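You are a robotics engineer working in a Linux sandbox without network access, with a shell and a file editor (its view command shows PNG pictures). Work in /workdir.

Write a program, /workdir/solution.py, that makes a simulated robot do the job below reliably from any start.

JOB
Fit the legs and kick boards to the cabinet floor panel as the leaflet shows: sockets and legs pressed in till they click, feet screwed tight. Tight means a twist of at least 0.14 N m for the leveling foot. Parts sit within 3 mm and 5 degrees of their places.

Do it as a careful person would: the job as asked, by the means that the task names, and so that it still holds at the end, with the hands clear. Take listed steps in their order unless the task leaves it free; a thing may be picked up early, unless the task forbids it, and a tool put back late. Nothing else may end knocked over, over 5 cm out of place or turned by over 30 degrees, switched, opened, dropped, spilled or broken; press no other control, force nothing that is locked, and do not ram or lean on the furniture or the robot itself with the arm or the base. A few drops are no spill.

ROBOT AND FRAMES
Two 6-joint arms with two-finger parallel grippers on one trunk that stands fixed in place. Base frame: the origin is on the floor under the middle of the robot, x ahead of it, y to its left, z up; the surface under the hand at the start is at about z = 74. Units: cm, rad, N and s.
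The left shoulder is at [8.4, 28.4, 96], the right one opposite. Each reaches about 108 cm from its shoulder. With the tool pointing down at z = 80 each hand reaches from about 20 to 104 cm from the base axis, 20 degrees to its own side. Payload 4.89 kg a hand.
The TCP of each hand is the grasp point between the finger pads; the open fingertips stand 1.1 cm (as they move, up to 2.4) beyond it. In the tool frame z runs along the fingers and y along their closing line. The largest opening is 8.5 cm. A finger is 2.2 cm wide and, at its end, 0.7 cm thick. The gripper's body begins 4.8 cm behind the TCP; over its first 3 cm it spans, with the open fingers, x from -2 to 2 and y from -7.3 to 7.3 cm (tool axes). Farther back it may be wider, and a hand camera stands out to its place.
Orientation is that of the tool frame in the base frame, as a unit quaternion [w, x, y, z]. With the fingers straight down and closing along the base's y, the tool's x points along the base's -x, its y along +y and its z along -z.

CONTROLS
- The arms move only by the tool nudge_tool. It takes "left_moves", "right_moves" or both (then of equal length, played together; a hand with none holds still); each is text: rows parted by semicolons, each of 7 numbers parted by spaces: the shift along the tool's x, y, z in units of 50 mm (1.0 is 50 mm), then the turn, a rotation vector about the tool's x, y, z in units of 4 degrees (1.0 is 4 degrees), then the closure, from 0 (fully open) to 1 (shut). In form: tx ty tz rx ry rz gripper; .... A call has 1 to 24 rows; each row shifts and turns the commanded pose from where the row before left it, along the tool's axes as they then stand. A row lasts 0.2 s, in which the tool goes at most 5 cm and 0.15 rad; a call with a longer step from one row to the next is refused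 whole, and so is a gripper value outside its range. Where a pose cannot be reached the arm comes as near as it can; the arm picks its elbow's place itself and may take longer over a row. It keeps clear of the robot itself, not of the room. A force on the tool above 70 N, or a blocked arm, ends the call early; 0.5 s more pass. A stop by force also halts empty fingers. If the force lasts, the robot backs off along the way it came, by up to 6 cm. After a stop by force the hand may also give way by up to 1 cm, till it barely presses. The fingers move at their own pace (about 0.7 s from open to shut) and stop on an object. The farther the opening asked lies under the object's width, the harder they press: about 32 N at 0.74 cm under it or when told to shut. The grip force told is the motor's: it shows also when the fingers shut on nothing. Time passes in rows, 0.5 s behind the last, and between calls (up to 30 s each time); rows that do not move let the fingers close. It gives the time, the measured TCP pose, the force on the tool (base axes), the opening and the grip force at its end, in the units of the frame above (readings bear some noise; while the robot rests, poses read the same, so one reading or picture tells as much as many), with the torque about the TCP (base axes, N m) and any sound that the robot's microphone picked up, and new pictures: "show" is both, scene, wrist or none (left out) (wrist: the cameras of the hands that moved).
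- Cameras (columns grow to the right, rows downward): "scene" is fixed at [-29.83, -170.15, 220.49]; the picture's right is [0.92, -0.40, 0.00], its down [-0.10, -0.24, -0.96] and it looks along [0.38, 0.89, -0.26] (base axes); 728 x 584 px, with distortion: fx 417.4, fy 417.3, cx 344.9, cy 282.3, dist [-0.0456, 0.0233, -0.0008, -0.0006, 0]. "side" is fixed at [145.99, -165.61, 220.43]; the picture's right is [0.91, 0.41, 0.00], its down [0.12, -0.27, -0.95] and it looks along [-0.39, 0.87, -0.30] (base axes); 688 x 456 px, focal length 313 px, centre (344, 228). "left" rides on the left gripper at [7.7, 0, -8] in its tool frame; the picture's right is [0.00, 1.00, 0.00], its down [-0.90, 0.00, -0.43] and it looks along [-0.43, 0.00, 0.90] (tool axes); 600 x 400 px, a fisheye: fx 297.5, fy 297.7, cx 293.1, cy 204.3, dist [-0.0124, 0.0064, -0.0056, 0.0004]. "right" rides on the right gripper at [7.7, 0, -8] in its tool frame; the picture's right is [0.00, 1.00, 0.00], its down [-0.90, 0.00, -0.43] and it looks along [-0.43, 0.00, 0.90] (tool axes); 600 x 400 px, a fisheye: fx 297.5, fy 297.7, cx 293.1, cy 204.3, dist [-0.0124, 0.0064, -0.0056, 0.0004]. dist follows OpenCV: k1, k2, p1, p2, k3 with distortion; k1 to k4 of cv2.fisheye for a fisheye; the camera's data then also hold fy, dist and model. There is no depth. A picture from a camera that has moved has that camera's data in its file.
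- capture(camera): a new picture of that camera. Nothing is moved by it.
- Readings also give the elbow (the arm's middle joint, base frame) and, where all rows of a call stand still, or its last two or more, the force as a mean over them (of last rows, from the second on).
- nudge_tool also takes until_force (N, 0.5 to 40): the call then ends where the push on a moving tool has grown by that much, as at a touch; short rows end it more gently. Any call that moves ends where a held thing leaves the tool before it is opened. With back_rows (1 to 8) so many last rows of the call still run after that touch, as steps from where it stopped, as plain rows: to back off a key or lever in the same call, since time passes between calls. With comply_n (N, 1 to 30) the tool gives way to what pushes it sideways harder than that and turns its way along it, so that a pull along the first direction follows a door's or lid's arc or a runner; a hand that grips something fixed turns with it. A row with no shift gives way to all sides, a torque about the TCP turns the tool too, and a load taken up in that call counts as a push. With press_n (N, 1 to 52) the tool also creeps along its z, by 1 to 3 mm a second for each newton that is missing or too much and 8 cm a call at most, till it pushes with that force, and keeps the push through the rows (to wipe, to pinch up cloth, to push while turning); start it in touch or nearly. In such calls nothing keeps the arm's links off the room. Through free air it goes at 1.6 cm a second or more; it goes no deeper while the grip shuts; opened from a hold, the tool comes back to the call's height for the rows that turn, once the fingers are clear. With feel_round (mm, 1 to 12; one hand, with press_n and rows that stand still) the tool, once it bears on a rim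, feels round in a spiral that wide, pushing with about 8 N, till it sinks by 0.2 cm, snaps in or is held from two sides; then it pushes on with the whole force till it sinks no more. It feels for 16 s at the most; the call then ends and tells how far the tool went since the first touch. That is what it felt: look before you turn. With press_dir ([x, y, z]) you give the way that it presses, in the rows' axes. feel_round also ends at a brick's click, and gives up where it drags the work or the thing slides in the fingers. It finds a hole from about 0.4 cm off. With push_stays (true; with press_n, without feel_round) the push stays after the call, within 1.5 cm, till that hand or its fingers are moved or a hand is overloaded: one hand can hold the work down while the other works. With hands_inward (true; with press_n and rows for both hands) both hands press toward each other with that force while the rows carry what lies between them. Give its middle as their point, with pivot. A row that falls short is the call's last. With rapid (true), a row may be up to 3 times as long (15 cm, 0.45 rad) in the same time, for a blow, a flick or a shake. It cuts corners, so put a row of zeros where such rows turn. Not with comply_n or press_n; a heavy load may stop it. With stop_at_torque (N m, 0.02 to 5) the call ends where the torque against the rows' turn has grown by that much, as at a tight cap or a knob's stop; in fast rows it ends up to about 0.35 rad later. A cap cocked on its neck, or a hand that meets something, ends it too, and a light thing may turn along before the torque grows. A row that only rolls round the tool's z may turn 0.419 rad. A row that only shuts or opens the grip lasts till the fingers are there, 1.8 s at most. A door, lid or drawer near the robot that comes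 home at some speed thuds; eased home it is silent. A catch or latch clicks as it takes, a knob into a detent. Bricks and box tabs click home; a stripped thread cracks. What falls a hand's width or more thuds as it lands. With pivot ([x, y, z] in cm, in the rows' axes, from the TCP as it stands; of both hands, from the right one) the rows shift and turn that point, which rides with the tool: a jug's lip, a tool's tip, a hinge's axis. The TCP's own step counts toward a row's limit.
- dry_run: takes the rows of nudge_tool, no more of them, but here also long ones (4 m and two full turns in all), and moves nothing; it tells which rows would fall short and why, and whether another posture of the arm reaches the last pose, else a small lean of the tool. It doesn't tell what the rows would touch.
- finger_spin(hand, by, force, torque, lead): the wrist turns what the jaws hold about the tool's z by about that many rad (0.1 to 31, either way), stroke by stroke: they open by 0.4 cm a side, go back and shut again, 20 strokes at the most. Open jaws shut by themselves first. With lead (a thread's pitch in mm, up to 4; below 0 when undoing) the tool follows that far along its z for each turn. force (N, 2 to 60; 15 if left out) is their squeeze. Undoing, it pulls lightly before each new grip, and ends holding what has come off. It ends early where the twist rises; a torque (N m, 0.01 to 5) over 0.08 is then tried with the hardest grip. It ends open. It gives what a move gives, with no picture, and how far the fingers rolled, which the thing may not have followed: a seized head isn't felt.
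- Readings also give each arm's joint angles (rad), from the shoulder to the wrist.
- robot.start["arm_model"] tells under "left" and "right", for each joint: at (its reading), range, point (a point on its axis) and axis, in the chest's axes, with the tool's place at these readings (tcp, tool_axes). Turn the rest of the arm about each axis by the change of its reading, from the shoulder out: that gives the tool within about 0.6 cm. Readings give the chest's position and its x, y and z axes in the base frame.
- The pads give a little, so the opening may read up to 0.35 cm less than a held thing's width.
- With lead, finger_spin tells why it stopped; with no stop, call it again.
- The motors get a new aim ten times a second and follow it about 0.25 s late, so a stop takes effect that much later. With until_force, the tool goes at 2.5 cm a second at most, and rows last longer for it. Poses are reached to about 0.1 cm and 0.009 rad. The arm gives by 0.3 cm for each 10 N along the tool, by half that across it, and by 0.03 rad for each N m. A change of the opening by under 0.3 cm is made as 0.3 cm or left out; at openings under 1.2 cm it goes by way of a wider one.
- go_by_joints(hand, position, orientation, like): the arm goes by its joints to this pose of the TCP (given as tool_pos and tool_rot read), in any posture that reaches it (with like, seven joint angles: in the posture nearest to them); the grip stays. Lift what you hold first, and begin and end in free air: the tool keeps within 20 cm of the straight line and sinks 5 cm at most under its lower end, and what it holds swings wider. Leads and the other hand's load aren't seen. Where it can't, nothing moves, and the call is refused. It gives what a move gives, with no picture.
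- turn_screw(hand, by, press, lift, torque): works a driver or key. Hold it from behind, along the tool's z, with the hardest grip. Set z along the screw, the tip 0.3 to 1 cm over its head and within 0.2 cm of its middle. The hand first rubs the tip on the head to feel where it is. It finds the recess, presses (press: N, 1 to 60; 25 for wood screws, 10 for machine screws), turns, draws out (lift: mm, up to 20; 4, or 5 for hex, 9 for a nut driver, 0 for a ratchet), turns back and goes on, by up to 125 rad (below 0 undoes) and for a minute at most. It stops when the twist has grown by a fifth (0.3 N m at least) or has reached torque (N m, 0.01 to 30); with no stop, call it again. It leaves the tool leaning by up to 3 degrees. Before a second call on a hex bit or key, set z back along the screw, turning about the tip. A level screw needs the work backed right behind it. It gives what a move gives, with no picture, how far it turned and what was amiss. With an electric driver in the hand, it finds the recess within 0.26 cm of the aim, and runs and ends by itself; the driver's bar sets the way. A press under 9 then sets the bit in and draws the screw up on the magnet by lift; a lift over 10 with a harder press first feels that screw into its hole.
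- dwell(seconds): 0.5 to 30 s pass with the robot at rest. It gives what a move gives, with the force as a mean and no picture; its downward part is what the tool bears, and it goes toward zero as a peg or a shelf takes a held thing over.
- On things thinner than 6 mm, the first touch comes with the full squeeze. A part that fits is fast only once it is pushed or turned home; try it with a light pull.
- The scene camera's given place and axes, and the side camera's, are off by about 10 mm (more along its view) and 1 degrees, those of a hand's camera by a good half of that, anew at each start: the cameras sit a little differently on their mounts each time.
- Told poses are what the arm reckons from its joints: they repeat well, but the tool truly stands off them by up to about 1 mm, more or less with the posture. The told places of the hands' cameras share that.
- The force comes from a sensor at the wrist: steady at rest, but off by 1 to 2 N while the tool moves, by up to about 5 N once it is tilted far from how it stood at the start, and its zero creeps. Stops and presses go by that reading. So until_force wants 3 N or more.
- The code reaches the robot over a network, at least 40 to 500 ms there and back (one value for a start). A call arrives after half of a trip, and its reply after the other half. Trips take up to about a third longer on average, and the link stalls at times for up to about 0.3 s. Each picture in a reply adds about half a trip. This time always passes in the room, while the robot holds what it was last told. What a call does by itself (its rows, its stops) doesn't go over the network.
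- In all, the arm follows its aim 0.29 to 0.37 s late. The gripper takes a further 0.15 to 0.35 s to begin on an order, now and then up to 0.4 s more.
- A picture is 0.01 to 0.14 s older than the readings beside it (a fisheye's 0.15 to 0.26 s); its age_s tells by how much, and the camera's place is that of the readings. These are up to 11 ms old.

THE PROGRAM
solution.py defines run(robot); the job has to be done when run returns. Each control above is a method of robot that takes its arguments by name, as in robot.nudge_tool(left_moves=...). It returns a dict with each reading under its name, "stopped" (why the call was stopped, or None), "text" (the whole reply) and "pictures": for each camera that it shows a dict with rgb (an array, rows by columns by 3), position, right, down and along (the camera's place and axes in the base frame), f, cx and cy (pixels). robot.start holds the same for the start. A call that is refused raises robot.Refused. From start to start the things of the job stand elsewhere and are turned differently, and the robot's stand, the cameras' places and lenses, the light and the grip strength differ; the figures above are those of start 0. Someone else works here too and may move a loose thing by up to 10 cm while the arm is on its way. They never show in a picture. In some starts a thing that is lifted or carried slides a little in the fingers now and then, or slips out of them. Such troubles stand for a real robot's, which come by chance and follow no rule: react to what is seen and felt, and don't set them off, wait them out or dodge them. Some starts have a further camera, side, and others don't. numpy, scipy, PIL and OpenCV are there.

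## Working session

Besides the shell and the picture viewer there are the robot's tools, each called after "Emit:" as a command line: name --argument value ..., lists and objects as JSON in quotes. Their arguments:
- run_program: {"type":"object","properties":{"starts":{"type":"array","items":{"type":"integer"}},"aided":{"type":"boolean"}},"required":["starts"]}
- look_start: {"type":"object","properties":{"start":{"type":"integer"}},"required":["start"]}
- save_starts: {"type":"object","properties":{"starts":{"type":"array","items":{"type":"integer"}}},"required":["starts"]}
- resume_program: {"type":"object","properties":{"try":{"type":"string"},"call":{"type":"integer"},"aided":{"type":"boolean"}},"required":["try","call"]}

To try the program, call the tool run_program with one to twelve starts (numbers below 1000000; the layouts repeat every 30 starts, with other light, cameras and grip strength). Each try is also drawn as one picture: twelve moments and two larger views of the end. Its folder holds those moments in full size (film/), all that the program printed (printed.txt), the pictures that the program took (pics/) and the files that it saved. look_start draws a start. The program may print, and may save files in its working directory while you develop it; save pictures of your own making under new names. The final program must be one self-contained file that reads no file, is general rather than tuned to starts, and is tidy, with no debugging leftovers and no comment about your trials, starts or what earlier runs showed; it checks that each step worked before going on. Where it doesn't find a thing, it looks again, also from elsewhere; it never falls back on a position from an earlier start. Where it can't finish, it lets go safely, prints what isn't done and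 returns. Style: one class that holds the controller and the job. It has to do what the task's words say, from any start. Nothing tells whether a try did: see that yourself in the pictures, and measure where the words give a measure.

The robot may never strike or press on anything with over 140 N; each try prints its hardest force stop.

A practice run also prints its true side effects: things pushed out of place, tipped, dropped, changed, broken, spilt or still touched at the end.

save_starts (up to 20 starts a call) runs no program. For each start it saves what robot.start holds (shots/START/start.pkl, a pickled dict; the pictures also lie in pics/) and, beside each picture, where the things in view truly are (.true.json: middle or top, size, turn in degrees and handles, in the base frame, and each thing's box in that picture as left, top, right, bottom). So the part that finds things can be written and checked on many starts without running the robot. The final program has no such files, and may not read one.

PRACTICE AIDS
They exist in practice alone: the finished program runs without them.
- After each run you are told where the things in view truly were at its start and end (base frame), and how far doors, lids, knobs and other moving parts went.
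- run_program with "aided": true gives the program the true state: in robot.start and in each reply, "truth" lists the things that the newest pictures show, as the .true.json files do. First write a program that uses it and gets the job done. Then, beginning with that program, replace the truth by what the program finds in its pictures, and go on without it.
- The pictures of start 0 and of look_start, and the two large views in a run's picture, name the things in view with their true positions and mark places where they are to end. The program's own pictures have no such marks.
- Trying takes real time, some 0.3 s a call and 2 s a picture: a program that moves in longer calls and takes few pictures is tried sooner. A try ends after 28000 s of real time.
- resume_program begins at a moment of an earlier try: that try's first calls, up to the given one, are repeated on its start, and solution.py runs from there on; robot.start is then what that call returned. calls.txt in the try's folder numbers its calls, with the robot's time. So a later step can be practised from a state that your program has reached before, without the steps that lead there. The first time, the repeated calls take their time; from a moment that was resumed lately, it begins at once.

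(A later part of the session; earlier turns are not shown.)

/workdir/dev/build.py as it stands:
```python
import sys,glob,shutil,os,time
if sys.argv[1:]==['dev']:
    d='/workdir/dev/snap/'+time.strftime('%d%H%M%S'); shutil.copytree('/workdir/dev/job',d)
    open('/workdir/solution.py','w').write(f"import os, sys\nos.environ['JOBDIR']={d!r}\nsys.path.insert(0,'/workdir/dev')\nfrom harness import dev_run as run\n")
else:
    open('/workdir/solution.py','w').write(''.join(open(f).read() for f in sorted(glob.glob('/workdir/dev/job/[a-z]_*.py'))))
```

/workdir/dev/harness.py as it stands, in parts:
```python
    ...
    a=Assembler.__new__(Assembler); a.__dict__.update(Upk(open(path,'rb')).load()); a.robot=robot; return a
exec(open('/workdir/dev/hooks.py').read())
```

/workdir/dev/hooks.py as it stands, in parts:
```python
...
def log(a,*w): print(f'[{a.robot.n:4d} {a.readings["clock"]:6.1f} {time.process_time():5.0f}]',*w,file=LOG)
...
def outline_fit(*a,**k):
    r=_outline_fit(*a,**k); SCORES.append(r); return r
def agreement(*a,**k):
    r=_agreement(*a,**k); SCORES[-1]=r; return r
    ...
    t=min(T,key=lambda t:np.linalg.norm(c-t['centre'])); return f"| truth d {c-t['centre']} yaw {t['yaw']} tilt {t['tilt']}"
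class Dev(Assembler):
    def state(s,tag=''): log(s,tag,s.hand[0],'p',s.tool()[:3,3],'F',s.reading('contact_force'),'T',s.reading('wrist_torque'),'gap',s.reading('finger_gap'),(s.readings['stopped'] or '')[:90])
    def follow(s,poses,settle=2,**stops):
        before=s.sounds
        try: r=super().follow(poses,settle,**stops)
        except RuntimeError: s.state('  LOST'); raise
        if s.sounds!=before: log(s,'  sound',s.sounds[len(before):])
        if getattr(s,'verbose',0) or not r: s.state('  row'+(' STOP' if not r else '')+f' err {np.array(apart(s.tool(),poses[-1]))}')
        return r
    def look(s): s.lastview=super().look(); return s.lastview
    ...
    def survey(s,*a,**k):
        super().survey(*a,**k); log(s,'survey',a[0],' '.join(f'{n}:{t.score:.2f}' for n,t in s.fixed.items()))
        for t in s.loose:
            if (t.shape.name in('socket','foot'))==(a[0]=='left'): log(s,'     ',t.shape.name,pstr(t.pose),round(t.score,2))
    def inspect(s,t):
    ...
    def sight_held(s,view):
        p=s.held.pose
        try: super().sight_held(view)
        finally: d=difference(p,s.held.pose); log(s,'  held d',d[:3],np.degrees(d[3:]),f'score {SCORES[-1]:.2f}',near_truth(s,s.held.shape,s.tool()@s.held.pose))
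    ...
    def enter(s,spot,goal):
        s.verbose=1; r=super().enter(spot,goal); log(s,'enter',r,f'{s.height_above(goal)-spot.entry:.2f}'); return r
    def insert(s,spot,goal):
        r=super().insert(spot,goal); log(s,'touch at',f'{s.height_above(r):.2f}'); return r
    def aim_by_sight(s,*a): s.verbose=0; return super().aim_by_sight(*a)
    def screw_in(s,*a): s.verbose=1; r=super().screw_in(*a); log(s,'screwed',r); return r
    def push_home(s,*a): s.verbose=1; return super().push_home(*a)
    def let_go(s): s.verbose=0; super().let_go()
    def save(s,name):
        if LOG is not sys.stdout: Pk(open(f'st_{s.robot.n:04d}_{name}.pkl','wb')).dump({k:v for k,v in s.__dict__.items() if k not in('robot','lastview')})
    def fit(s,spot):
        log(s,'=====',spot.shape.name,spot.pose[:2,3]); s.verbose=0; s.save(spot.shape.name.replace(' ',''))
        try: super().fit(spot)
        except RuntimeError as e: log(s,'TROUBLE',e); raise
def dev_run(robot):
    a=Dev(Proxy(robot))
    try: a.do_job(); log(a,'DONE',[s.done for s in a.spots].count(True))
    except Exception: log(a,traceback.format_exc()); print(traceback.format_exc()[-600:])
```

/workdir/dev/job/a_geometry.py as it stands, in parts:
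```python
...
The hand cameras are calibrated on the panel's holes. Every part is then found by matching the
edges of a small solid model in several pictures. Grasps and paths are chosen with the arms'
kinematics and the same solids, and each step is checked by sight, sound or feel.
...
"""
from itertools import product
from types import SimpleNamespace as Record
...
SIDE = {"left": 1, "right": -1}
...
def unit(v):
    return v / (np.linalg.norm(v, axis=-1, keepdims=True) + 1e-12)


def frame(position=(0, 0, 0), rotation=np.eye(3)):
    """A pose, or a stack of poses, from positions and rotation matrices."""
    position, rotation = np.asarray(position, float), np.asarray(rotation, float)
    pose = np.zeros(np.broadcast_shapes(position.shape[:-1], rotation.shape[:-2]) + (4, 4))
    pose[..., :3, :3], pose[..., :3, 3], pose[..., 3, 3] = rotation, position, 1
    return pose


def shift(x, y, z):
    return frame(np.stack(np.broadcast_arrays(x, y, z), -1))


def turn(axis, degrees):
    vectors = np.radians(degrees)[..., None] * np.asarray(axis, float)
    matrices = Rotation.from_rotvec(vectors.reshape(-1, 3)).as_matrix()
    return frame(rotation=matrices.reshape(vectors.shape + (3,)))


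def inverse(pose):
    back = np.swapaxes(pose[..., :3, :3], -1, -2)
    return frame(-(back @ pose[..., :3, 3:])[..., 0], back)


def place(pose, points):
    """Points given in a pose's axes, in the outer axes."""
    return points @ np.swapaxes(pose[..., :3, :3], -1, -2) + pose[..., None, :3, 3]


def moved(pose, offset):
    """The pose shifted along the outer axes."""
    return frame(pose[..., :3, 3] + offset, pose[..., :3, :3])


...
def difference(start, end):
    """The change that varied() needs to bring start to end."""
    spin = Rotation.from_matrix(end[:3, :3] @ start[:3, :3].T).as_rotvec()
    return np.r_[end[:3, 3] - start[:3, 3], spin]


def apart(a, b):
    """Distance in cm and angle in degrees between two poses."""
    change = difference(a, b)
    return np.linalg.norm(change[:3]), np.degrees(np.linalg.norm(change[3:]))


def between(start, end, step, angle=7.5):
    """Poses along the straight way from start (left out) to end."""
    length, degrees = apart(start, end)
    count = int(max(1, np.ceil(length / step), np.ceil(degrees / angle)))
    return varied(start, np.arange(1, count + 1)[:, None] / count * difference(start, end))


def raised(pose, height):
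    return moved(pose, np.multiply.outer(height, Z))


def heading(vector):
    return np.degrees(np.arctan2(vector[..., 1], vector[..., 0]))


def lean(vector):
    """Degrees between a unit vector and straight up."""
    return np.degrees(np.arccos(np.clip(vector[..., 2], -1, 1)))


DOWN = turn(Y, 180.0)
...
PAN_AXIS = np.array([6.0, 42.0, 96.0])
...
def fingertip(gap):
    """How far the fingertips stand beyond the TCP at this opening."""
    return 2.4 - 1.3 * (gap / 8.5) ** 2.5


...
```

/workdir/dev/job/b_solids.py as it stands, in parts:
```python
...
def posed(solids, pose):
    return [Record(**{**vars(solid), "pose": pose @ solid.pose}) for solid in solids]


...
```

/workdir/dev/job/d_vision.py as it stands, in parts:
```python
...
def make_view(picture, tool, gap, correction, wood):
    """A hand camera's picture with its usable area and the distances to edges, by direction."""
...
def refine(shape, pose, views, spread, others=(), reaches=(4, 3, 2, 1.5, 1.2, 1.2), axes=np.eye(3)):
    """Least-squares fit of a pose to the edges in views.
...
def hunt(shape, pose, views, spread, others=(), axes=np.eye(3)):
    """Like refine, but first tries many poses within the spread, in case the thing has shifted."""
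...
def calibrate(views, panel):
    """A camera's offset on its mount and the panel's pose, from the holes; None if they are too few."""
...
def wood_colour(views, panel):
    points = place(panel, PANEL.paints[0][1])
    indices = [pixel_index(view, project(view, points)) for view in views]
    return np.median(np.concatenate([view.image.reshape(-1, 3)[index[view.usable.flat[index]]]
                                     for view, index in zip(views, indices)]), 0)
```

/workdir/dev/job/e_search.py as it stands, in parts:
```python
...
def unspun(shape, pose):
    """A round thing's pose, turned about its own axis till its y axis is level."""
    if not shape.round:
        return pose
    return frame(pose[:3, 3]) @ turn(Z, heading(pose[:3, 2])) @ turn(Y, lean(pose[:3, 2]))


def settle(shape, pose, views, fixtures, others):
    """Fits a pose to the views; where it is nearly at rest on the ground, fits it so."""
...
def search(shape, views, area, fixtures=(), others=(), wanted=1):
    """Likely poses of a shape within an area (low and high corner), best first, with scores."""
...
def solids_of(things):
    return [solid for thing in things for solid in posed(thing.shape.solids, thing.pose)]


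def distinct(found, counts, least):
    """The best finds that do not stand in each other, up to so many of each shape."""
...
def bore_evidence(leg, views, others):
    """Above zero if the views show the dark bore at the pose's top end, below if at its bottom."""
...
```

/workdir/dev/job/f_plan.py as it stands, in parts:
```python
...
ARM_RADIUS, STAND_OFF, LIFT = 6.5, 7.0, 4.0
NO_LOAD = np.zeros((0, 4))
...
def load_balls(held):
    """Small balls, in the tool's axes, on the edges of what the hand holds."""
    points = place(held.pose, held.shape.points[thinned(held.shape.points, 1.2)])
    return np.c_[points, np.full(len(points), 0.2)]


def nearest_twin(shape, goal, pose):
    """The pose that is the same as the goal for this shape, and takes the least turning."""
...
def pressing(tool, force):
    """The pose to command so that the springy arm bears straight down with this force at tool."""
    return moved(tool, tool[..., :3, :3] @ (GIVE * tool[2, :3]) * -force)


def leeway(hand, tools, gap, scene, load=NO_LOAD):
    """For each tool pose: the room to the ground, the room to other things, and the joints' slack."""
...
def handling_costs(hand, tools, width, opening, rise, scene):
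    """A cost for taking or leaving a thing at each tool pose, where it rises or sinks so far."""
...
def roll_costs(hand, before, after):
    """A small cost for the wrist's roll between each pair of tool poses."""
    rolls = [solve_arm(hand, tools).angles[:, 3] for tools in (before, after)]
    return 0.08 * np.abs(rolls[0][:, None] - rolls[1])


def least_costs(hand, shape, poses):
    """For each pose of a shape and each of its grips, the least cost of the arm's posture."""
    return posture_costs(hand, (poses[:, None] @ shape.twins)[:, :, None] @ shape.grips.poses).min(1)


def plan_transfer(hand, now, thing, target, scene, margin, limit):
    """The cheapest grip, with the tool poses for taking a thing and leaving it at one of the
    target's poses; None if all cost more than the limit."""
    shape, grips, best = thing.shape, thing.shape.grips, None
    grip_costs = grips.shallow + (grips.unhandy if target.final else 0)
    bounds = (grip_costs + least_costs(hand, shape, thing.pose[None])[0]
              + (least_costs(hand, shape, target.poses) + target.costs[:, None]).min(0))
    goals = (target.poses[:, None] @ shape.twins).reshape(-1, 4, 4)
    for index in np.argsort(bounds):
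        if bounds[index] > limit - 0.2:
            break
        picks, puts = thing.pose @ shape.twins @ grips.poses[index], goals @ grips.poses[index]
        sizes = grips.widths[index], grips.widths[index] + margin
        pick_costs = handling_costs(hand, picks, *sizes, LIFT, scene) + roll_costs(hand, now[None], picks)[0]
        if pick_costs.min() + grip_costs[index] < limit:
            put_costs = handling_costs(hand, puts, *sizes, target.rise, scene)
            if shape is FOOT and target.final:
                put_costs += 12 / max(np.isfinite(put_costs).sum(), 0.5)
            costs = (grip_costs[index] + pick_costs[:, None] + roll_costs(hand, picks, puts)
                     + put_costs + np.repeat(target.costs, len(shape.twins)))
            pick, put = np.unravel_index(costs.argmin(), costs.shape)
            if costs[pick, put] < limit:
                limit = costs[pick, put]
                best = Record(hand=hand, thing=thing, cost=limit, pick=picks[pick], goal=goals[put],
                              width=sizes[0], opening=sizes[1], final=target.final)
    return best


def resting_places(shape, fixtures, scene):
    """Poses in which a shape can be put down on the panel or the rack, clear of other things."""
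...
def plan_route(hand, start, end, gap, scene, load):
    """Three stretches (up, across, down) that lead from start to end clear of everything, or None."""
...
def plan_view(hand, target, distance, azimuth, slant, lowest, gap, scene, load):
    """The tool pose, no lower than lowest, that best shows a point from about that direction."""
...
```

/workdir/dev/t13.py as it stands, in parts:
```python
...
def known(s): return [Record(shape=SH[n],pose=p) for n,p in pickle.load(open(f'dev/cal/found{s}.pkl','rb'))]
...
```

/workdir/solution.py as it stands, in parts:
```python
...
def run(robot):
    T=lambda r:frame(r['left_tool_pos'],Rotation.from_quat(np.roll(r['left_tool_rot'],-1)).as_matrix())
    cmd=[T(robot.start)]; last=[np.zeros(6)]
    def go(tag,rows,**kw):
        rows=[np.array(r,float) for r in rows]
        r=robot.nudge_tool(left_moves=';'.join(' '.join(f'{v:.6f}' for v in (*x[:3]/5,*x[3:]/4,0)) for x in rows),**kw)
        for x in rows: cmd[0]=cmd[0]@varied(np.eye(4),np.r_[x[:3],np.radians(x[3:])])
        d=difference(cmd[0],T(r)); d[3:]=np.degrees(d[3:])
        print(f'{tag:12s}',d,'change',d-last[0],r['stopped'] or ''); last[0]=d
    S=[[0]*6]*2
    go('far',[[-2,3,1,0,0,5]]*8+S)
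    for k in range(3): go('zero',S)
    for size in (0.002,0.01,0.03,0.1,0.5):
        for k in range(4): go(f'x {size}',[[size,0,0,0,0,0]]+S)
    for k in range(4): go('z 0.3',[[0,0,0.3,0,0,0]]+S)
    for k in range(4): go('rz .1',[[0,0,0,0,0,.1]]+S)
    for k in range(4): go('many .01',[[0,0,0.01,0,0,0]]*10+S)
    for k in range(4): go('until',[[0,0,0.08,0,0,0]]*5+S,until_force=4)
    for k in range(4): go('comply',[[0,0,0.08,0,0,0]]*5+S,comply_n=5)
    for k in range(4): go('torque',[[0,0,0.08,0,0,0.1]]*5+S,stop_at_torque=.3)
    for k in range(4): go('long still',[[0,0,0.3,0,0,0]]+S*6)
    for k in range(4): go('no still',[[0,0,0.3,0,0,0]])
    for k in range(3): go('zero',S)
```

```bash
cd /workdir && python3 - <<'E'
import re
p='dev/job/f_plan.py'; s=open(p).read()
s=s.replace("""                best = Record(hand=hand, thing=thing, cost=limit, pick=picks[pick], goal=goals[put],
                              width=sizes[0], opening=sizes[1], final=target.final)""","""                best = Record(hand=hand, thing=thing, cost=limit, pick=picks[pick], final=target.final,
                              goal=puts[put] @ inverse(picks[pick]) @ thing.pose, width=sizes[0], opening=sizes[1])""")
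open(p,'w').write(s)
E
cat > dev/job/g_job.py <<'E'


# ------------------------------------------------------------------------------------ job

# Zones that the hands keep out of, from the panel's middle: other furniture stands beside the table.
KEEP_OUT = [box((-17, 70), (52, 110), (TABLE, 90)), box((15, 70), (58, 110), (90, 170)),
            box((-17, 70), (80, 110), (90, 170))]
NOT_YET_SEEN = [box((-30, 70), (-80, 80), (TABLE, 88)), box((20, 70), (-35, 35), (TABLE, 115))]
TABLE_TOP = box((52, 150), (-90, 90), (TABLE - 9, TABLE))
PARKED = {hand: frame((50, 45 * side, 108)) @ DOWN for hand, side in SIDE.items()}
OTHER_HAND = {"left": "right", "right": "left"}

# Where to look, from the panel's middle (ahead, to the hand's side), and from where (yaw, slant).
PANEL_VIEWS = ((0, 4, 75, 28), (0, 0, 0, 8), (0, 12, -85, 33))
SUPPLY_VIEWS = ((-15, 22, -35, 8), (12, 24, 0, 13), (0, 42, 0, 13), (3, 42, 80, 28), (-15, 34, 50, 12))
SUPPLIES = {"right": (RACK, (SIDE_BOARD, FRONT_BOARD), (LEG, CONNECTOR)), "left": (TRAY, (SOCKET, FOOT))}

# Sideways offsets that are tried in turn when a part lands on the rim of its place.
OFFSETS = [0 * X] * 2 + [radius * turn(Z, float(angle))[:3, 0] for radius, angles in (
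    (0.08, (0, 180, 90, 270)), (0.12, (45, 225, 135, 315)), (0.18, range(0, 1080, 135))) for angle in angles]
PITCH, TIGHT = 0.4, 0.3
PATIENCE = 25


def make_steps():
    """The leaflet's steps. Each place has its pose on the panel, the height above it at which the
    part begins to enter, the force to try that with, and the height at which the hand lets go."""
    def spot(shape, pose, entry, probe, release=0.0):
        return Record(shape=shape, pose=pose, entry=entry, probe=probe, release=release,
                      part=None, done=False, tries=0)

    return [[spot(SOCKET, shift(x, y, 1.6), 1.2, 12) for x, y, _ in HOLES],
            [spot(LEG, shift(x, y, 5.6), 2.0, 5) for x, y, _ in HOLES],
            [spot(FRONT_BOARD, shift(-12.3, 1.335, 5.0) @ turn(Z, -90.0), 5.97, 3)],
            [spot(SIDE_BOARD, shift(1.36, -13.3, 5.0), 4.06, 3)],
            [spot(CONNECTOR, shift(-12.3, -13.3, 5.0), 8.16, 4, 4.0)],
            [spot(FOOT, shift(x, y, 9.9), 1.82, 5) for x, y, _ in HOLES]]


def supplier(shape):
    """The hand on whose side parts of this shape are laid out."""
    return "left" if shape is SOCKET or shape is FOOT else "right"


class Assembler:
    """Drives one hand at a time, with the other parked. A step that fails raises RuntimeError."""

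    def __init__(self, robot):
        self.robot, self.readings, self.sounds = robot, robot.start, ""
        self.hand, self.held, self.opening = "left", None, 8.5
        self.aim = self.tool()
        self.cameras = {hand: Record(correction=np.eye(4), wood=np.array([220.0, 193, 137])) for hand in SIDE}
        self.room, self.surveyed = shift(82, -8, 0), False
        self.fixed, self.loose = {}, []
        self.steps = make_steps()
        self.spots = sum(self.steps, [])

    # What is known of the room

    @property
    def panel(self):
        return self.fixed["panel"]

    def fixtures(self):
        return [thing for thing in self.fixed.values() if thing.shape is not LEAFLET]

    def fitted(self, but=None):
        return [Record(shape=spot.shape, pose=self.panel.pose @ spot.part)
                for spot in self.spots if spot.part is not None and spot is not but]

    def solids(self, but=None):
        """The solids of all known things but one, for telling what hides what."""
        things = [*self.fixed.values(), *self.loose, *self.fitted(but)]
        return [solid for solid in solids_of([thing for thing in things if thing is not but])
                if solid.half.min() > 0.02]

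    def scene(self, hand, but=None):
        """What a hand has to keep clear of: the ground, and all other things."""
        side = -SIDE[hand]
        things = [box((30, 58), sorted((37 * side, 66 * side)), (104, 150))]
        things += posed(KEEP_OUT + ([] if self.surveyed else NOT_YET_SEEN), self.room)
        solids = self.solids(but)
        flat = [solid.half[:2].min() > 10 and solid.pose[2, 2] > 0.9 for solid in solids]
        return Record(ground=[TABLE_TOP] + [solid for solid, low in zip(solids, flat) if low],
                      things=things + [solid for solid, low in zip(solids, flat) if not low])

    def missing(self, shape):
        """How many parts of a shape are still needed and not known."""
        return (sum(spot.shape is shape and spot.part is None for spot in self.spots)
                - sum(thing.shape is shape for thing in self.loose))

    def forget(self, thing):
        self.loose = [other for other in self.loose if other is not thing]

    # Moving the hand

    def reading(self, name):
        return np.array(self.readings[f"{self.hand}_{name}"])

    def tool(self):
        return frame(self.reading("tool_pos"), Rotation.from_quat(np.roll(self.reading("tool_rot"), -1)).as_matrix())

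    def bulk(self, but=None):
        """The opening, the scene and the load with which the hand moves now."""
        gap = self.held.width if self.held else self.opening
        return gap, self.scene(self.hand, but), load_balls(self.held) if self.held else NO_LOAD

    def follow(self, poses, settle=2, **stops):
        """Leads the commanded pose through poses, one a row. Tells whether nothing stopped it."""
        poses = [self.aim, *poses, *[poses[-1]] * settle]
        closure = 1 if self.held else np.clip(1 - self.opening / 8.5, 0, 1)
        steps = [difference(np.eye(4), inverse(before) @ after) for before, after in zip(poses, poses[1:])]
        rows = [" ".join(f"{number:.5f}" for number in (*step[:3] / 5, *np.degrees(step[3:]) / 4, closure))
                for step in steps]
        stopped = None
        while rows and not stopped:
            self.readings = self.robot.nudge_tool(**{f"{self.hand}_moves": ";".join(rows[:24])}, **stops)
            rows, stopped = rows[24:], self.readings["stopped"]
            self.sounds += "".join(line for line in self.readings["text"].splitlines() if line.startswith("heard"))
        self.aim = self.tool() if stopped else poses[-1]
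        if self.held and self.reading("finger_gap") < self.held.width - 0.7:
            name, self.held = self.held.shape.name, None
            raise RuntimeError(f"the {name} is not in the fingers")
        return not stopped

    def glide(self, pose, step=2.0, **stops):
        """A straight move that begins without load on the tool."""
        self.aim = self.tool()
        return self.follow(between(self.aim, pose, step), **stops)

    def feel(self, pose, step=0.5, force=5.0):
        """A straight move that ends at a touch. Tells how far short of the pose it ended."""
        self.glide(pose, step, until_force=force)
        return apart(self.tool(), pose)[0]

    def sink(self, depth, force, step=0.1):
        """Lowers the tool by about depth, or till it bears down with the force."""
        return self.glide(pressing(raised(self.tool(), -depth), force), step, until_force=force)

    def set_opening(self, opening):
        self.held, self.opening = None, min(opening, 8.5)
        self.follow([self.aim], 0)

    def travel(self, pose, opening=None):
        """Goes to a pose by a clear route, feeling its way down among the parts."""
        self.aim = self.tool()
        gap, scene, load = self.bulk()
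        opening = self.opening if opening is None or self.held else opening
        stretches = plan_route(self.hand, self.aim, pose, gap if self.held else max(gap, opening), scene, load)
        if stretches is None:
            raise RuntimeError("there is no clear route")
        up, across, down = stretches
        high = (down[:, 2, 3] > 88) | (len(down) == 1)
        arrived = len(up) == 1 and apart(self.aim, up[0])[0] < 0.1 or self.follow(up, 0)
        self.opening = opening
        arrived = arrived and self.follow([*across, across[-1], *down[high]])
        if arrived and not high.all():
            arrived = self.feel(pose) < 0.5
        if not arrived or apart(self.tool(), pose)[0] > 1:
            raise RuntimeError("the hand was stopped on its way")

    def park(self):
        if apart(self.tool(), PARKED[self.hand])[0] > 1:
            self.travel(PARKED[self.hand])

    def use(self, hand):
        if hand != self.hand:
            self.park()
            self.hand = hand
            self.aim, self.opening = self.tool(), float(self.reading("finger_gap"))

    # Looking

    def view(self, picture, tool, gap):
        camera = self.cameras[self.hand]
        return make_view(picture, tool, gap, camera.correction, camera.wood)

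    def look(self):
        picture = self.robot.capture(camera=self.hand)["pictures"][self.hand]
        return self.view(picture, self.tool(), float(self.reading("finger_gap")))

    def look_at(self, target, distance, azimuth, slant, lowest=94):
        """A list with a view of the target from about that direction; empty if there is none."""
        gap, scene, load = self.bulk()
        pose = plan_view(self.hand, np.array(target), distance, azimuth, slant, lowest,
                         gap if self.held else 8.5, scene, load)
        if pose is None:
            return []
        self.travel(pose, 8.5)
        return [self.look()]

    def look_round(self, table, twist=0):
        side, views = SIDE[self.hand], []
        for ahead, aside, yaw, slant in table:
            target = self.panel.pose[:3, 3] + (ahead, side * aside, 0)
            views += self.look_at(target, 31, 180 - side * (yaw + twist), slant + abs(twist) / 4)
        return views

    def find_panel(self):
        self.use("right")
        views = []
        for target, azimuth in (((80, -8), 180), ((80, 12), 220), ((76, -28), 150), ((88, -5), 240)):
            views += self.look_at((*target, TABLE), 42, azimuth, 18)
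            found = search(PANEL, views, ((62, -35), (102, 25)))
            if found and found[0].score > 0.45:
                self.fixed["panel"], self.room = found[0], shift(*found[0].pose[:2, 3], 0)
                return
        raise RuntimeError("the floor panel is not found")

    def calibrate_camera(self):
        """Finds how the hand's camera sits on its mount; gives the views that this took."""
        camera, views = self.cameras[self.hand], []
        for twist in (0, 30, -30):
            views += self.look_round(PANEL_VIEWS, twist)
            fit = calibrate(views, self.panel.pose) or (twist and calibrate(views[-3:], self.panel.pose))
            if fit:
                camera.correction, self.panel.pose = fit
                camera.wood = wood_colour([self.view(*view.shot) for view in views], self.panel.pose)
                return [self.view(*view.shot) for view in views]
        raise RuntimeError(f"the {self.hand} camera does not find the panel's holes")

    def supply_area(self, hand):
        corners = self.panel.pose[:2, 3] + np.array([(-32, 8), (32, 62)]) * (1, SIDE[hand])
        return corners.min(0), corners.max(0)

    def find_fixed(self, shape, views, area):
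        found = search(shape, views, area)
        if found and found[0].score > 0.2:
            self.fixed[shape.name] = found[0]
        if shape.name not in self.fixed:
            raise RuntimeError(f"the {shape.name} is not found")

    def find_parts(self, shapes, views, area):
        """Adds to the loose parts those of these shapes that are missing and show in the views."""
        counts = {shape.name: self.missing(shape) for shape in shapes}
        found = []
        for shape in shapes:
            if counts[shape.name]:
                others = self.solids() + solids_of(distinct(found, counts, 0.52))
                found += search(shape, views, area, self.fixtures(), others, counts[shape.name])
        for thing in distinct(found, counts, 0.3):
            thing.inspected = False
            self.loose.append(thing)

    def inspect(self, thing):
        """Looks closely at a loose part from two sides; forgets it if it is not there."""
        shape, pose, others = thing.shape, thing.pose, self.solids(thing)
        lying = 25 < lean(pose[:3, 2]) < 155 and shape.size < 6
        azimuths = heading(pose[:3, 2]) + np.array([0, 180]) if lying else (120, 240)
        views = sum((self.look_at(pose[:3, 3], 14 + shape.size, azimuth, 38, 88) for azimuth in azimuths), [])
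        found = search(shape, views, (pose[:2, 3] - 3.5, pose[:2, 3] + 3.5), self.fixtures(), others)
        kept = settle(shape, pose, views, self.fixtures(), others)
        best = max([Record(pose=kept, score=agreement(shape, kept, views, others)), *found], key=lambda fit: fit.score)
        thing.pose, thing.score, thing.inspected = best.pose, best.score, True
        if shape is LEG and bore_evidence(thing, views, others) < 0:
            thing.pose = unspun(LEG, thing.pose @ DOWN)
        if thing.score < 0.45:
            self.forget(thing)

    def survey(self, views, twist=0, whole=False):
        """Finds anew the holder on the hand's side and the parts that belong there."""
        holder, *groups = SUPPLIES[self.hand]
        views = views + self.look_round(SUPPLY_VIEWS, twist)
        area, middle = self.supply_area(self.hand), self.panel.pose[:2, 3]
        self.find_fixed(holder, views, (area[0] + 11, area[1] - 11))
        if "leaflet" not in self.fixed:
            self.find_fixed(LEAFLET, views, (middle + (18, -25), middle + (45, 25)))
        self.loose = [thing for thing in self.loose if supplier(thing.shape) != self.hand]
        if whole:
            area = np.minimum(area[0], middle - 30), np.maximum(area[1], middle + 30)
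        for group in groups:
            self.find_parts(group, views, area)

    def confirm_parts(self):
        for thing in list(self.loose):
            if thing.score < 0.5 and not thing.inspected:
                self.use("left" if thing.pose[1, 3] > self.panel.pose[1, 3] else "right")
                self.inspect(thing)

    def find_things(self, twist):
        self.find_panel()
        for hand in ("right", "left"):
            self.use(hand)
            self.survey(self.calibrate_camera(), twist)
        self.surveyed = True
        self.confirm_parts()

    def look_again(self, shape, twist):
        """Surveys the panel and a shape's side of the table, where things are not as they were."""
        self.use(supplier(shape))
        views = self.look_round(PANEL_VIEWS, twist)
        self.sight_panel(views, wide=True)
        self.survey(views, twist, whole=True)
        self.confirm_parts()

    def assembly(self):
        """The panel with what is fitted to it, as one shape."""
        parts = [(PANEL, np.eye(4))] + [(spot.shape, spot.part) for spot in self.spots if spot.done]
        whole = Record(**vars(PANEL))
        whole.solids = [solid for shape, pose in parts for solid in posed(shape.solids, pose)]
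        order = np.random.default_rng(0).permutation(sum(len(shape.points) for shape, _ in parts))
        whole.points = np.concatenate([place(pose, shape.points) for shape, pose in parts])[order]
        whole.along, whole.normal = (np.concatenate([getattr(shape, name) @ pose[:3, :3].T for shape, pose in parts])[order]
                                     for name in ("along", "normal"))
        return whole

    def held_solids(self):
        return posed(self.held.shape.solids, self.tool() @ self.held.pose) if self.held else []

    def sight_panel(self, views, wide=False):
        """Brings the panel's pose up to date; tells whether it was seen."""
        whole, others = self.assembly(), solids_of(self.loose) + self.held_solids()
        starts = [self.panel.pose]
        if wide:
            middle = self.panel.pose[:2, 3]
            starts += [thing.pose for thing in search(PANEL, views, (middle - 12, middle + 12))[:2]
                       if apart(thing.pose, self.panel.pose)[1] < 60]
        poses = [hunt(whole, start, views, [0.3, 0.3, 0.1, 0.15, 0.15, 1.2], others) for start in starts]
        score, pose = max(((outline_fit(whole, pose, views, others), pose) for pose in poses), key=lambda fit: fit[0])
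        if score > 0.4:
            self.panel.pose = pose
        return score > 0.4

    def sight_held(self, view):
        """Measures how the part lies in the fingers; tells whether it was seen there."""
        held, tool = self.held, self.tool()
        pose = hunt(held.shape, tool @ held.pose, [view], [0.3, 0.08, 0.3, 1.0, 4.0, 0.6], axes=tool[:3, :3])
        held.pose = inverse(tool) @ pose
        return outline_fit(held.shape, pose, [view]) > 0.35

    def sight_part(self, spot, views):
        """Measures a part at its place; tells its height above the seat, or None if it is not there."""
        shape, others = spot.shape, self.solids(spot)
        goal = self.panel.pose @ spot.pose
        poses = [refine(shape, raised(goal, height), views, [0.15, 0.15, 0.4, 1.5, 1.5, 1], others)
                 for height in np.arange(0, spot.entry, 0.6)]
        score, pose = max(((agreement(shape, pose, views, others), pose) for pose in poses), key=lambda fit: fit[0])
        spot.part = inverse(self.panel.pose) @ pose if score > 0.4 else None
        return (pose - goal)[2, 3] if score > 0.4 else None

    # Taking and leaving parts

    def best_plan(self, things, target, limit=25.0):
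        best = None
        for margin in (2.0, 1.0):
            for hand, thing in product((self.hand, OTHER_HAND[self.hand]), things):
                extra = (hand != self.hand) * 0.6 + (2 - margin)
                now = self.tool() if hand == self.hand else PARKED[hand]
                plan = plan_transfer(hand, now, thing, target, self.scene(hand, thing), margin, limit - extra)
                if plan:
                    best, limit = plan, plan.cost + extra
            if limit < 5:
                break
        return best

    def choose(self, spot):
        """The best way to bring a loose part to the spot, or else to a better position for that."""
        shape, goal = spot.shape, raised(self.panel.pose @ spot.pose, spot.release)
        things = sorted((thing for thing in self.loose if thing.shape is shape), key=lambda thing: lean(thing.pose[:3, 2]))
        direct = self.best_plan(things, Record(poses=goal[None], costs=np.zeros(1), final=True,
                                               rise=spot.entry - spot.release + 2.5))
        if direct and direct.cost < 9:
            return direct
        poses = resting_places(shape, self.fixtures(), self.scene(self.hand))
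        if not len(poses):
            return direct
        onward = np.min([(least_costs(hand, shape, poses) + least_costs(hand, shape, goal[None])
                          + shape.grips.unhandy).min(1) for hand in SIDE], 0)
        target = Record(poses=poses, costs=np.minimum(onward, 12) + 4, final=False, rise=LIFT)
        return self.best_plan(things, target, direct.cost if direct else 35.0) or direct

    def take(self, plan):
        """Grips a part after a last look. Tells whether it did; if not, the plan is out of date."""
        thing, shape = plan.thing, plan.thing.shape
        self.use(plan.hand)
        self.travel(plan.pick @ shift(0, 0, -STAND_OFF), plan.opening)
        views, others = [self.look()], self.solids(thing)
        pose = hunt(shape, thing.pose, views, [0.4, 0.4, 0.08, 1.5, 1.5, 4], others)
        if agreement(shape, pose, views, others) < 0.42:
            raise RuntimeError(f"the {shape.name} is not where it was")
        grip, (distance, degrees) = inverse(thing.pose) @ plan.pick, apart(thing.pose, pose)
        thing.pose = pose
        if shape is LEG and not thing.inspected and bore_evidence(thing, views, others) < 0:
            thing.pose = unspun(LEG, pose @ DOWN)
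            return False
        if distance > 0.6 or degrees > 8:
            return False
        tool = pose @ grip
        self.glide(tool @ shift(0, 0, 1 - STAND_OFF))
        if self.feel(tool) > 0.3:
            raise RuntimeError(f"the fingers met something beside the {shape.name}")
        self.forget(thing)
        self.held = Record(shape=shape, pose=inverse(self.tool()) @ pose, width=plan.width, opening=plan.opening,
                           origin=pose, entered=False)
        self.follow([self.aim], 1)
        if self.reading("finger_gap") > plan.width + 0.5:
            self.set_opening(plan.opening)
            raise RuntimeError(f"the {shape.name} is gripped askew")
        return True

    def let_go(self):
        self.aim = self.tool()
        self.set_opening(self.held.opening if self.held else self.opening)
        self.glide(self.tool() @ shift(0, 0, -STAND_OFF), 1.0)

    def put_down(self, goal):
        """Sets the held part down in a resting pose."""
        held = self.held
        self.travel(raised(goal, 3) @ inverse(held.pose))
        self.sight_held(self.look())
        self.glide(raised(goal, 1.5) @ inverse(held.pose))
        self.feel(raised(goal, -0.3) @ inverse(held.pose), 0.15, 3.0)
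        self.loose.append(Record(shape=held.shape, pose=goal, score=1.0, inspected=lean(goal[:3, 2]) < 5))
        self.let_go()

    def put_aside(self):
        """Sets the held part down at the handiest free place, or else where it came from."""
        held = self.held
        self.glide(raised(self.tool(), 2))
        goals = resting_places(held.shape, self.fixtures(), self.scene(self.hand))
        goals = (goals[:, None] @ held.shape.twins).reshape(-1, 4, 4)
        tools = goals @ inverse(held.pose)
        costs = (handling_costs(self.hand, tools, held.width, held.opening, LIFT, self.scene(self.hand))
                 + roll_costs(self.hand, self.tool()[None], tools)[0])
        self.put_down(goals[costs.argmin()] if np.isfinite(costs).any() else held.origin)

    def fetch(self, spot):
        """Ends with a part for the spot in the hand; gives the pose in which it is to go there."""
        for _ in range(12):
            if not any(thing.shape is spot.shape for thing in self.loose):
                raise RuntimeError(f"no {spot.shape.name} is found")
            plan = self.choose(spot)
            if plan is None:
                raise RuntimeError(f"no {spot.shape.name} can be gripped where it lies")
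            if not plan.thing.inspected and (lean(plan.thing.pose[:3, 2]) > 40 or spot.shape is CONNECTOR):
                self.use(plan.hand)
                self.inspect(plan.thing)
            elif self.take(plan):
                self.glide(raised(self.tool(), LIFT), 0.6)
                if plan.final:
                    return raised(plan.goal, -spot.release)
                self.put_down(plan.goal)
        raise RuntimeError(f"the {spot.shape.name} cannot be taken")

    # Fitting parts

    def aim_by_sight(self, spot, goal):
        """Holds the part beside its place and looks at both; gives the pose that it has to reach."""
        held = self.held
        tool = goal @ inverse(held.pose)
        away = -goal[:3, 1] if spot.shape.size > 6 else -unit(tool[:3, 0] * (1, 1, 0))
        poses = np.array([moved(tool, aside * away + (spot.entry + height) * Z)
                          for aside in (4.5, 3, -4.5, 0) for height in (2.5, 4.5)])
        free = (leeway(self.hand, poses, *self.bulk()) > [1, 1, 0.03]).all(-1)
        self.travel(poses[free.argmax() if free.any() else -2])
        view, before = self.look(), self.panel.pose
        if not self.sight_held(view):
            raise RuntimeError(f"the {held.shape.name} lies badly in the fingers")
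        if not self.sight_panel([view]):
            raise RuntimeError("the panel is not where it was")
        goal = self.panel.pose @ inverse(before) @ goal
        if spot.shape is CONNECTOR:
            goal = moved(goal, self.boards_offset(view, goal))
        return nearest_twin(spot.shape, goal, self.tool() @ held.pose)

    def boards_offset(self, view, corner):
        """How far the boards' ends, which have some play, lie from the corner given."""
        offset = np.zeros(3)
        for spot in self.spots:
            if spot.shape.size > 6:
                pose = refine(spot.shape, self.panel.pose @ spot.pose, [view], [0.1, 0.1, 0.02, 0.3, 0.05, 0.4],
                              self.solids(spot) + self.held_solids(), (3, 2, 1.5, 1.2))
                offset -= pose[:3, 1] * place(inverse(pose), corner[None, :3, 3] + 4 * Z)[0, 1]
        return offset

    def height_above(self, goal):
        return (self.tool() @ self.held.pose - goal)[2, 3]

    def line_up(self, goal):
        """Brings the held part's lower end to where it is in goal; tells whether it was there already.

        The part's tilt is left alone: turning the wrist to and fro would stir up its backlash.
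        """
        shape, pose = self.held.shape, self.tool() @ self.held.pose
        wanted = goal[:3, 3] + Z * (shape.points[:, 2].min() if shape.size < 6 else 0)
        tip = place(pose @ inverse(goal), wanted[None])[0]
        yaw = 0.0 if shape.round else np.degrees(difference(pose, goal)[5])
        if np.linalg.norm((wanted - tip) * (1, 1, 0.3)) < 0.035 and abs(yaw) < 0.12:
            return True
        self.glide(frame(wanted) @ turn(Z, yaw) @ frame(-tip) @ self.tool(), 1.0)
        return False

    def enter(self, spot, goal):
        """Tries gently to lower the held part past the rim of its place; tells whether it went."""
        if self.height_above(goal) > spot.entry + 1.8:
            self.glide(raised(goal, spot.entry + 1.8) @ inverse(self.held.pose))
            self.line_up(raised(goal, spot.entry + 1.0))
        for _ in range(4):
            if self.line_up(raised(goal, spot.entry + 0.4)):
                break
        for _ in range(2):
            torque = self.reading("wrist_torque")
            self.sink(self.height_above(goal) - spot.entry + 0.55, spot.probe, 0.08)
            if self.height_above(goal) < spot.entry - 0.35:
                return True
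        self.glide(raised(self.tool(), spot.entry + 1.0 - self.height_above(goal)))
        return False

    def insert(self, spot, goal):
        """Leads the held part into its place till it touches; gives the pose of its seat."""
        self.sounds = ""
        for number, offset in enumerate(OFFSETS):
            if number < 2 or number % 4 == 2:
                goal = self.aim_by_sight(spot, goal)
            if self.enter(spot, moved(goal, offset)):
                spot.part, self.held.entered = spot.pose, True
                return moved(goal, offset)
        raise RuntimeError(f"the {spot.shape.name} does not enter its place")

    def press(self, forces, floor):
        """Bears down ever harder till there is a click, or the tool has sunk to the floor's height."""
        for force in forces:
            if "snap" in self.sounds or self.tool()[2, 3] < floor:
                break
            self.sink(self.tool()[2, 3] - floor, force)
        return "snap" in self.sounds

    def push_home(self, spot):
        """Pushes a part that stands in its place right down with the fingertips."""
        shape = spot.shape
        gap = 3.0 if shape is SOCKET else 0.0
        middle = shape.rings[:, 0].mean() if shape.size > 6 else 0
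        top = self.panel.pose @ spot.pose @ shift(middle, 0, shape.points[:, 2].max())
        tilts = np.arange(-40.0, 41, 10)[:, None]
        tools = (top @ LEG.twins @ turn(Y, tilts) @ DOWN
                 @ shift(np.sign(tilts) * (0.1 if gap else 1.0), 0, -fingertip(gap))).reshape(-1, 4, 4)
        height = spot.part[2, 3] - spot.pose[2, 3] + 2
        costs = handling_costs(self.hand, raised(tools, 0.4), gap, gap, height, self.scene(self.hand, spot))
        if not np.isfinite(costs).any():
            raise RuntimeError(f"the fingertips do not reach the {shape.name}")
        tool = tools[(costs + roll_costs(self.hand, self.tool()[None], tools)[0]).argmin()]
        self.travel(raised(tool, height + 1))
        self.set_opening(gap)
        self.sounds = ""
        self.feel(raised(tool, -0.3), 0.3, 8.0)
        clicked = self.press((25, 35, 45) if shape.round else (12, 20), tool[2, 3] - 0.3)
        self.glide(raised(self.tool(), 5))
        return clicked

    def stroke(self, spot, seat, sign):
        """The poses of a turn about the foot's axis, as far as the arm can go: 1 tightens."""
        angles = np.arange(1, 43) * 7.5
        poses = frame(seat[:3, 3]) @ turn(Z, -sign * angles) @ frame(-seat[:3, 3]) @ self.tool()
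        if self.held:
            poses = raised(poses, -sign * PITCH * angles / 360)
        free = (leeway(self.hand, poses, *self.bulk(spot)[:2]) > [0.1, 0.1, 0.04]).all(-1)
        return poses[:np.argmin([*free, False])]

    def twist(self, seat):
        """The torque with which the hand turns the foot about its axis, without the sensor's zero."""
        lever = (self.tool() - seat)[:3, 3] / 100
        return self.reading("wrist_torque")[2] + np.cross(lever, self.reading("contact_force"))[2]

    def screw_in(self, spot, seat):
        """Turns the held foot in, stroke by stroke, till it is tight."""
        held, height = self.held, self.height_above(seat)
        for _ in range(40):
            self.aim, start, zero = self.tool(), self.tool(), self.twist(seat)
            poses = [pressing(pose, 4) for pose in self.stroke(spot, seat, 1)]
            if poses and not self.follow(poses, stop_at_torque=0.14):
                for _ in range(8):
                    onward = self.stroke(spot, seat, 1)
                    if self.twist(seat) - zero > TIGHT + 0.06 or not len(onward):
                        break
                    self.follow([pressing(onward[0], 4)])
            height += (self.tool() - start)[2, 3]
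            loaded, tool = self.twist(seat), self.tool()
            self.set_opening(held.width + 1.2)
            if loaded - self.twist(seat) > TIGHT:
                self.let_go()
                return height < 0.35
            self.glide(tool)
            self.follow([self.aim, *self.stroke(spot, seat, -1)])
            self.held = held
            self.follow([self.aim], 1)
        self.let_go()
        return False

    def secure(self, spot, seat):
        """Brings a part that has entered its place right home; tells whether that was felt or heard."""
        shape = spot.shape
        if shape is FOOT:
            self.sink(0.6, 4)
            return self.screw_in(spot, seat)
        if shape.round:
            home = self.press((28, 36, 44), self.tool()[2, 3] - self.height_above(seat) - 0.3)
        else:
            for step in (0.25, 0.1, 0.1):
                if self.height_above(seat) > spot.release + 0.05:
                    self.sink(self.height_above(seat) - spot.release - (step > 0.2) * 0.6, 5, step)
            home = self.height_above(seat) < 0.2
        self.let_go()
        return home

    def mend(self, spot):
        """Looks at a part whose state is not known, and pushes or screws it home if it is there."""
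        target = (self.panel.pose @ spot.pose)[:3, 3] + 2 * Z
        views = self.look_at(target, 17 + spot.shape.size, 180, 35, 90)
        self.sight_panel(views)
        if self.sight_part(spot, views) is None:
            raise RuntimeError(f"the {spot.shape.name} is not at its place")
        seat = self.panel.pose @ spot.pose
        if spot.shape is FOOT:
            foot = Record(shape=FOOT, pose=self.panel.pose @ spot.part, inspected=True)
            part, spot.part = spot.part, None
            plan = self.best_plan([foot], Record(poses=seat[None], costs=np.zeros(1), final=True, rise=2))
            taken = plan and self.take(plan)
            spot.part = part
            return taken and self.screw_in(spot, seat)
        clicked = self.push_home(spot)
        height = self.sight_part(spot, self.look_at(target, 17 + spot.shape.size, 180, 35, 90))
        return height is not None and (clicked or height < 0.2)

    def fit(self, spot):
        spot.tries += 1
        home = False
        if spot.part is None:
            if spot.tries > 1:
                self.look_again(spot.shape, (0, 35, -35)[(spot.tries + 1) % 3])
            home = self.secure(spot, self.insert(spot, self.fetch(spot)))
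        if not (home or self.mend(spot)):
            raise RuntimeError(f"the {spot.shape.name} is not home")
        spot.part, spot.done = spot.pose, True

    # The whole job

    def next_spot(self):
        """The open place of the earliest unfinished step that lies farthest from its hand's arm."""
        def distance(spot):
            return np.linalg.norm((self.panel.pose @ spot.pose)[:3, 3] - PAN_AXIS * (1, SIDE[supplier(spot.shape)], 1))

        for step in self.steps:
            if not all(spot.done for spot in step):
                return max((spot for spot in step if not spot.done), key=distance)
        return None

    def free_the_hand(self):
        """After trouble: leaves what is held in a safe place and draws the hand back."""
        if self.held and not self.held.entered:
            self.put_aside()
        elif self.held or self.tool()[2, 3] < 88:
            self.let_go()

    def work(self, troubles):
        if troubles:
            self.free_the_hand()
        if not self.surveyed:
            self.find_things((0, 35, -35)[troubles % 3])
        while spot := self.next_spot():
            self.fit(spot)
        self.park()

    def do_job(self):
        for troubles in range(PATIENCE):
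            try:
                return self.work(troubles)
            except (RuntimeError, self.robot.Refused) as trouble:
                print(f"Trouble: {trouble}.")
        for tidy_up in (self.free_the_hand, self.park):
            with suppress(RuntimeError, self.robot.Refused):
                tidy_up()
        print("Not done:", ", ".join(spot.shape.name for spot in self.spots if not spot.done) or "parking the hand")


def run(robot):
    Assembler(robot).do_job()
E
sed -i 's/^from itertools import product/from contextlib import suppress\nfrom itertools import product/' dev/job/a_geometry.py
python3 - <<'E'
p='/workdir/dev/hooks.py'; s=open(p).read()
s=s.replace("""        super().survey(*a,**k); log(s,'survey',a[0],""","""        super().survey(*a,**k); log(s,'survey',s.hand,""").replace("(a[0]=='left')","(s.hand=='left')")
s=s.replace("try: super().sight_held(view)","try: return super().sight_held(view)")
s=s.replace("""        try: super().fit(spot)
        except RuntimeError as e: log(s,'TROUBLE',e); raise
""","""        super().fit(spot)
    def work(s,n):
        if n>=int(os.environ.get('MAXT',3)): raise KeyboardInterrupt('too many troubles')
        try: super().work(n)
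        except (RuntimeError,s.robot.Refused) as e: log(s,'TROUBLE',e); s.verbose=0; raise
    def line_up(s,goal):
        v=s.verbose; s.verbose=0; r=super().line_up(goal); s.verbose=v
        d=difference(goal,s.tool()@s.held.pose); s.lined=f'{d[:3]} {np.degrees(d[3:])}'
        return r
    def sink(s,depth,force,step=.1):
        v=s.verbose; s.verbose=0; s.quiet=1; r=super().sink(depth,force,step); s.verbose=v; s.quiet=0
        s.state(f'  sink {depth:.2f} {force} '+('free' if r else 'stop')); return r
""")
s=s.replace("if getattr(s,'verbose',0) or not r: s.state","if (getattr(s,'verbose',0) or not r) and not getattr(s,'quiet',0): s.state")
s=s.replace("(s.readings['stopped'] or '')[:90])","(s.readings['stopped'] or '').replace('the force on the tool changed by as much as was asked','force').replace('the commanded pose now lies on the row','')[8:70])")
s=s.replace("""s.verbose=1; r=super().enter(spot,goal); log(s,'enter',r,f'{s.height_above(goal)-spot.entry:.2f}'); return r""","""s.verbose=0; r=super().enter(spot,goal); log(s,'enter',r,f'{s.height_above(goal)-spot.entry:.2f}','lined',s.lined); return r""")
s=s.replace("""    def insert(s,spot,goal):
        r=super().insert(spot,goal); log(s,'touch at',f'{s.height_above(r):.2f}'); return r
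""","""    def secure(s,spot,seat): s.seat=seat; r=super().secure(spot,seat); log(s,'secure',r); return r
""")
s=s.replace("def let_go(s): s.verbose=0; super().let_go()","""def let_go(s):
        if s.held and s.held.entered: log(s,f'  release at {s.height_above(s.seat):.2f}')
        s.verbose=0; super().let_go()""")
s=s.replace("except Exception: log(a","except BaseException: log(a")
s=s.replace("class Dev(Assembler):","class Dev(Assembler):\n    verbose=0")
open(p,'w').write(s)
E
python3 dev/build.py dev && cd dev && python3 -c "import harness" && cat ../solution.py
```

```text
import os, sys
os.environ['JOBDIR']='/workdir/dev/snap/27221603'
sys.path.insert(0,'/workdir/dev')
from harness import dev_run as run
```

Emit:
run_program --starts '[22,0]' --aided true

```text
start 22: the program ran to its end; ended at 1261 s after 528 calls; force stops 0; side effects: none; picture: runs/014_start22/film.png
truly, at the start (base frame, cm): cabinet floor panel middle [79.6, -8.6, 74.9], turned -90.0 degrees; front kick board middle [75.5, -38.9, 79.3], turned 2.0 degrees; side kick board middle [76.1, -47.7, 79.3], turned 2.0 degrees; corner connector middle [97.5, -32.0, 75.5], turned -80.0 degrees; leg socket middle [67.7, 13.8, 77.1], turned -87.0 degrees; cabinet leg middle [63.3, -30.3, 79.4], turned -88.0 degrees; leveling foot middle [77.3, 22.8, 76.5], turned -87.0 degrees; leg socket middle [77.7, 14.3, 77.1], turned -87.0 degrees; cabinet leg middle [69.5, -30.1, 79.4], turned -88.0 degrees; leveling foot middle [59.5, 16.3, 75.7], turned 97.0 degrees; leg socket middle [87.7, 14.8, 77.1], turned -87.0 degrees; cabinet leg middle [75.7, -29.8, 79.4], turned -88.0 degrees; leveling foot middle [66.9, 30.8, 76.5], turned -87.0 degrees; leg socket middle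 [67.3, 22.3, 77.1], turned -87.0 degrees; cabinet leg middle [81.9, -29.6, 79.4], turned -88.0 degrees; leveling foot middle [76.8, 31.3, 76.5], turned -87.0 degrees
truly, at the end (base frame, cm): cabinet floor panel middle [79.6, -8.4, 74.9], turned -91.0 degrees; front kick board middle [69.9, -6.9, 79.9], turned -91.0 degrees; side kick board middle [80.8, -19.1, 79.9], turned -1.0 degrees; corner connector middle [67.7, -21.0, 79.9], turned 180.0 degrees; leg socket middle [87.9, -18.0, 76.5], turned -107.0 degrees; cabinet leg middle [70.9, -17.8, 80.5], turned -80.0 degrees; leveling foot middle [88.3, 1.0, 84.8], turned -101.0 degrees; leg socket middle [70.9, -17.8, 76.5], turned -111.0 degrees; cabinet leg middle [71.3, 1.2, 80.5], turned -58.0 degrees; leveling foot middle [71.3, 1.2, 84.8], turned 70.0 degrees; leg socket middle [71.3, 1.2, 76.5], turned -100.0 degrees; cabinet leg middle [87.9, -18.0, 80.5], turned -73.0 degrees; leveling foot middle [87.9, -18.0, 84.8], turned -119.0 degrees; leg socket middle [88.3, 1.0, 76.5], turned -97.0 degrees; cabinet leg middle [88.3, 1.0, 80.5], turned -77.0 degrees; leveling foot middle [70.9, -17.8, 84.8], turned -120.0 degrees

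start 0: the program ran to its end; ended at 1767 s after 702 calls; force stops 0; side effects: none; picture: runs/014_start0/film.png
truly, at the start (base frame, cm): cabinet floor panel middle [81.2, -9.9, 74.9], turned -92.0 degrees; front kick board middle [76.4, -40.7, 79.3], turned -2.0 degrees; side kick board middle [76.4, -49.5, 79.3], turned -2.0 degrees; corner connector middle [89.6, -31.8, 79.3], turned 87.0 degrees; leg socket middle [64.9, 14.7, 77.1], turned -91.0 degrees; cabinet leg middle [63.4, -33.8, 76.8], turned -147.0 degrees; leveling foot middle [75.0, 23.1, 76.5], turned -91.0 degrees; leg socket middle [74.9, 14.6, 77.1], turned -91.0 degrees; cabinet leg middle [70.4, -29.8, 76.8], turned -167.0 degrees; leveling foot middle [85.0, 23.0, 76.5], turned -91.0 degrees; leg socket middle [84.9, 14.5, 77.1], turned -91.0 degrees; cabinet leg middle [77.2, -31.7, 79.4], turned -92.0 degrees; leveling foot middle [65.1, 31.7, 76.5], turned -91.0 degrees; leg socket middle [65.0, 23.2, 77.1], turned -91.0 degrees; cabinet leg middle [83.4, -31.9, 79.4], turned -92.0 degrees; leveling foot middle [75.1, 31.6, 76.5], turned -91.0 degrees
truly, at the end (base frame, cm): cabinet floor panel middle [80.8, -10.1, 74.9], turned -91.0 degrees; front kick board middle [71.2, -8.5, 79.9], turned -91.0 degrees; side kick board middle [82.1, -20.9, 79.9], turned -1.0 degrees; corner connector middle [69.0, -22.8, 79.9], turned -90.0 degrees; leg socket middle [72.2, -19.5, 76.5], turned -124.0 degrees; cabinet leg middle [89.4, -0.7, 80.5], turned 89.0 degrees; leveling foot middle [89.4, -0.7, 84.8], turned -102.0 degrees; leg socket middle [89.4, -0.7, 76.5], turned -107.0 degrees; cabinet leg middle [89.2, -19.7, 80.5], turned 161.0 degrees; leveling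 foot middle [72.2, -19.5, 84.8], turned -121.0 degrees; leg socket middle [72.4, -0.5, 76.5], turned -95.0 degrees; cabinet leg middle [72.4, -0.5, 80.5], turned -71.0 degrees; leveling foot middle [89.2, -19.7, 84.8], turned -132.0 degrees; leg socket middle [89.2, -19.7, 76.5], turned -127.0 degrees; cabinet leg middle [72.2, -19.5, 80.4], turned -74.0 degrees; leveling foot middle [72.4, -0.5, 84.8], turned -110.0 degrees
Trouble: the leg is not where it was.
```

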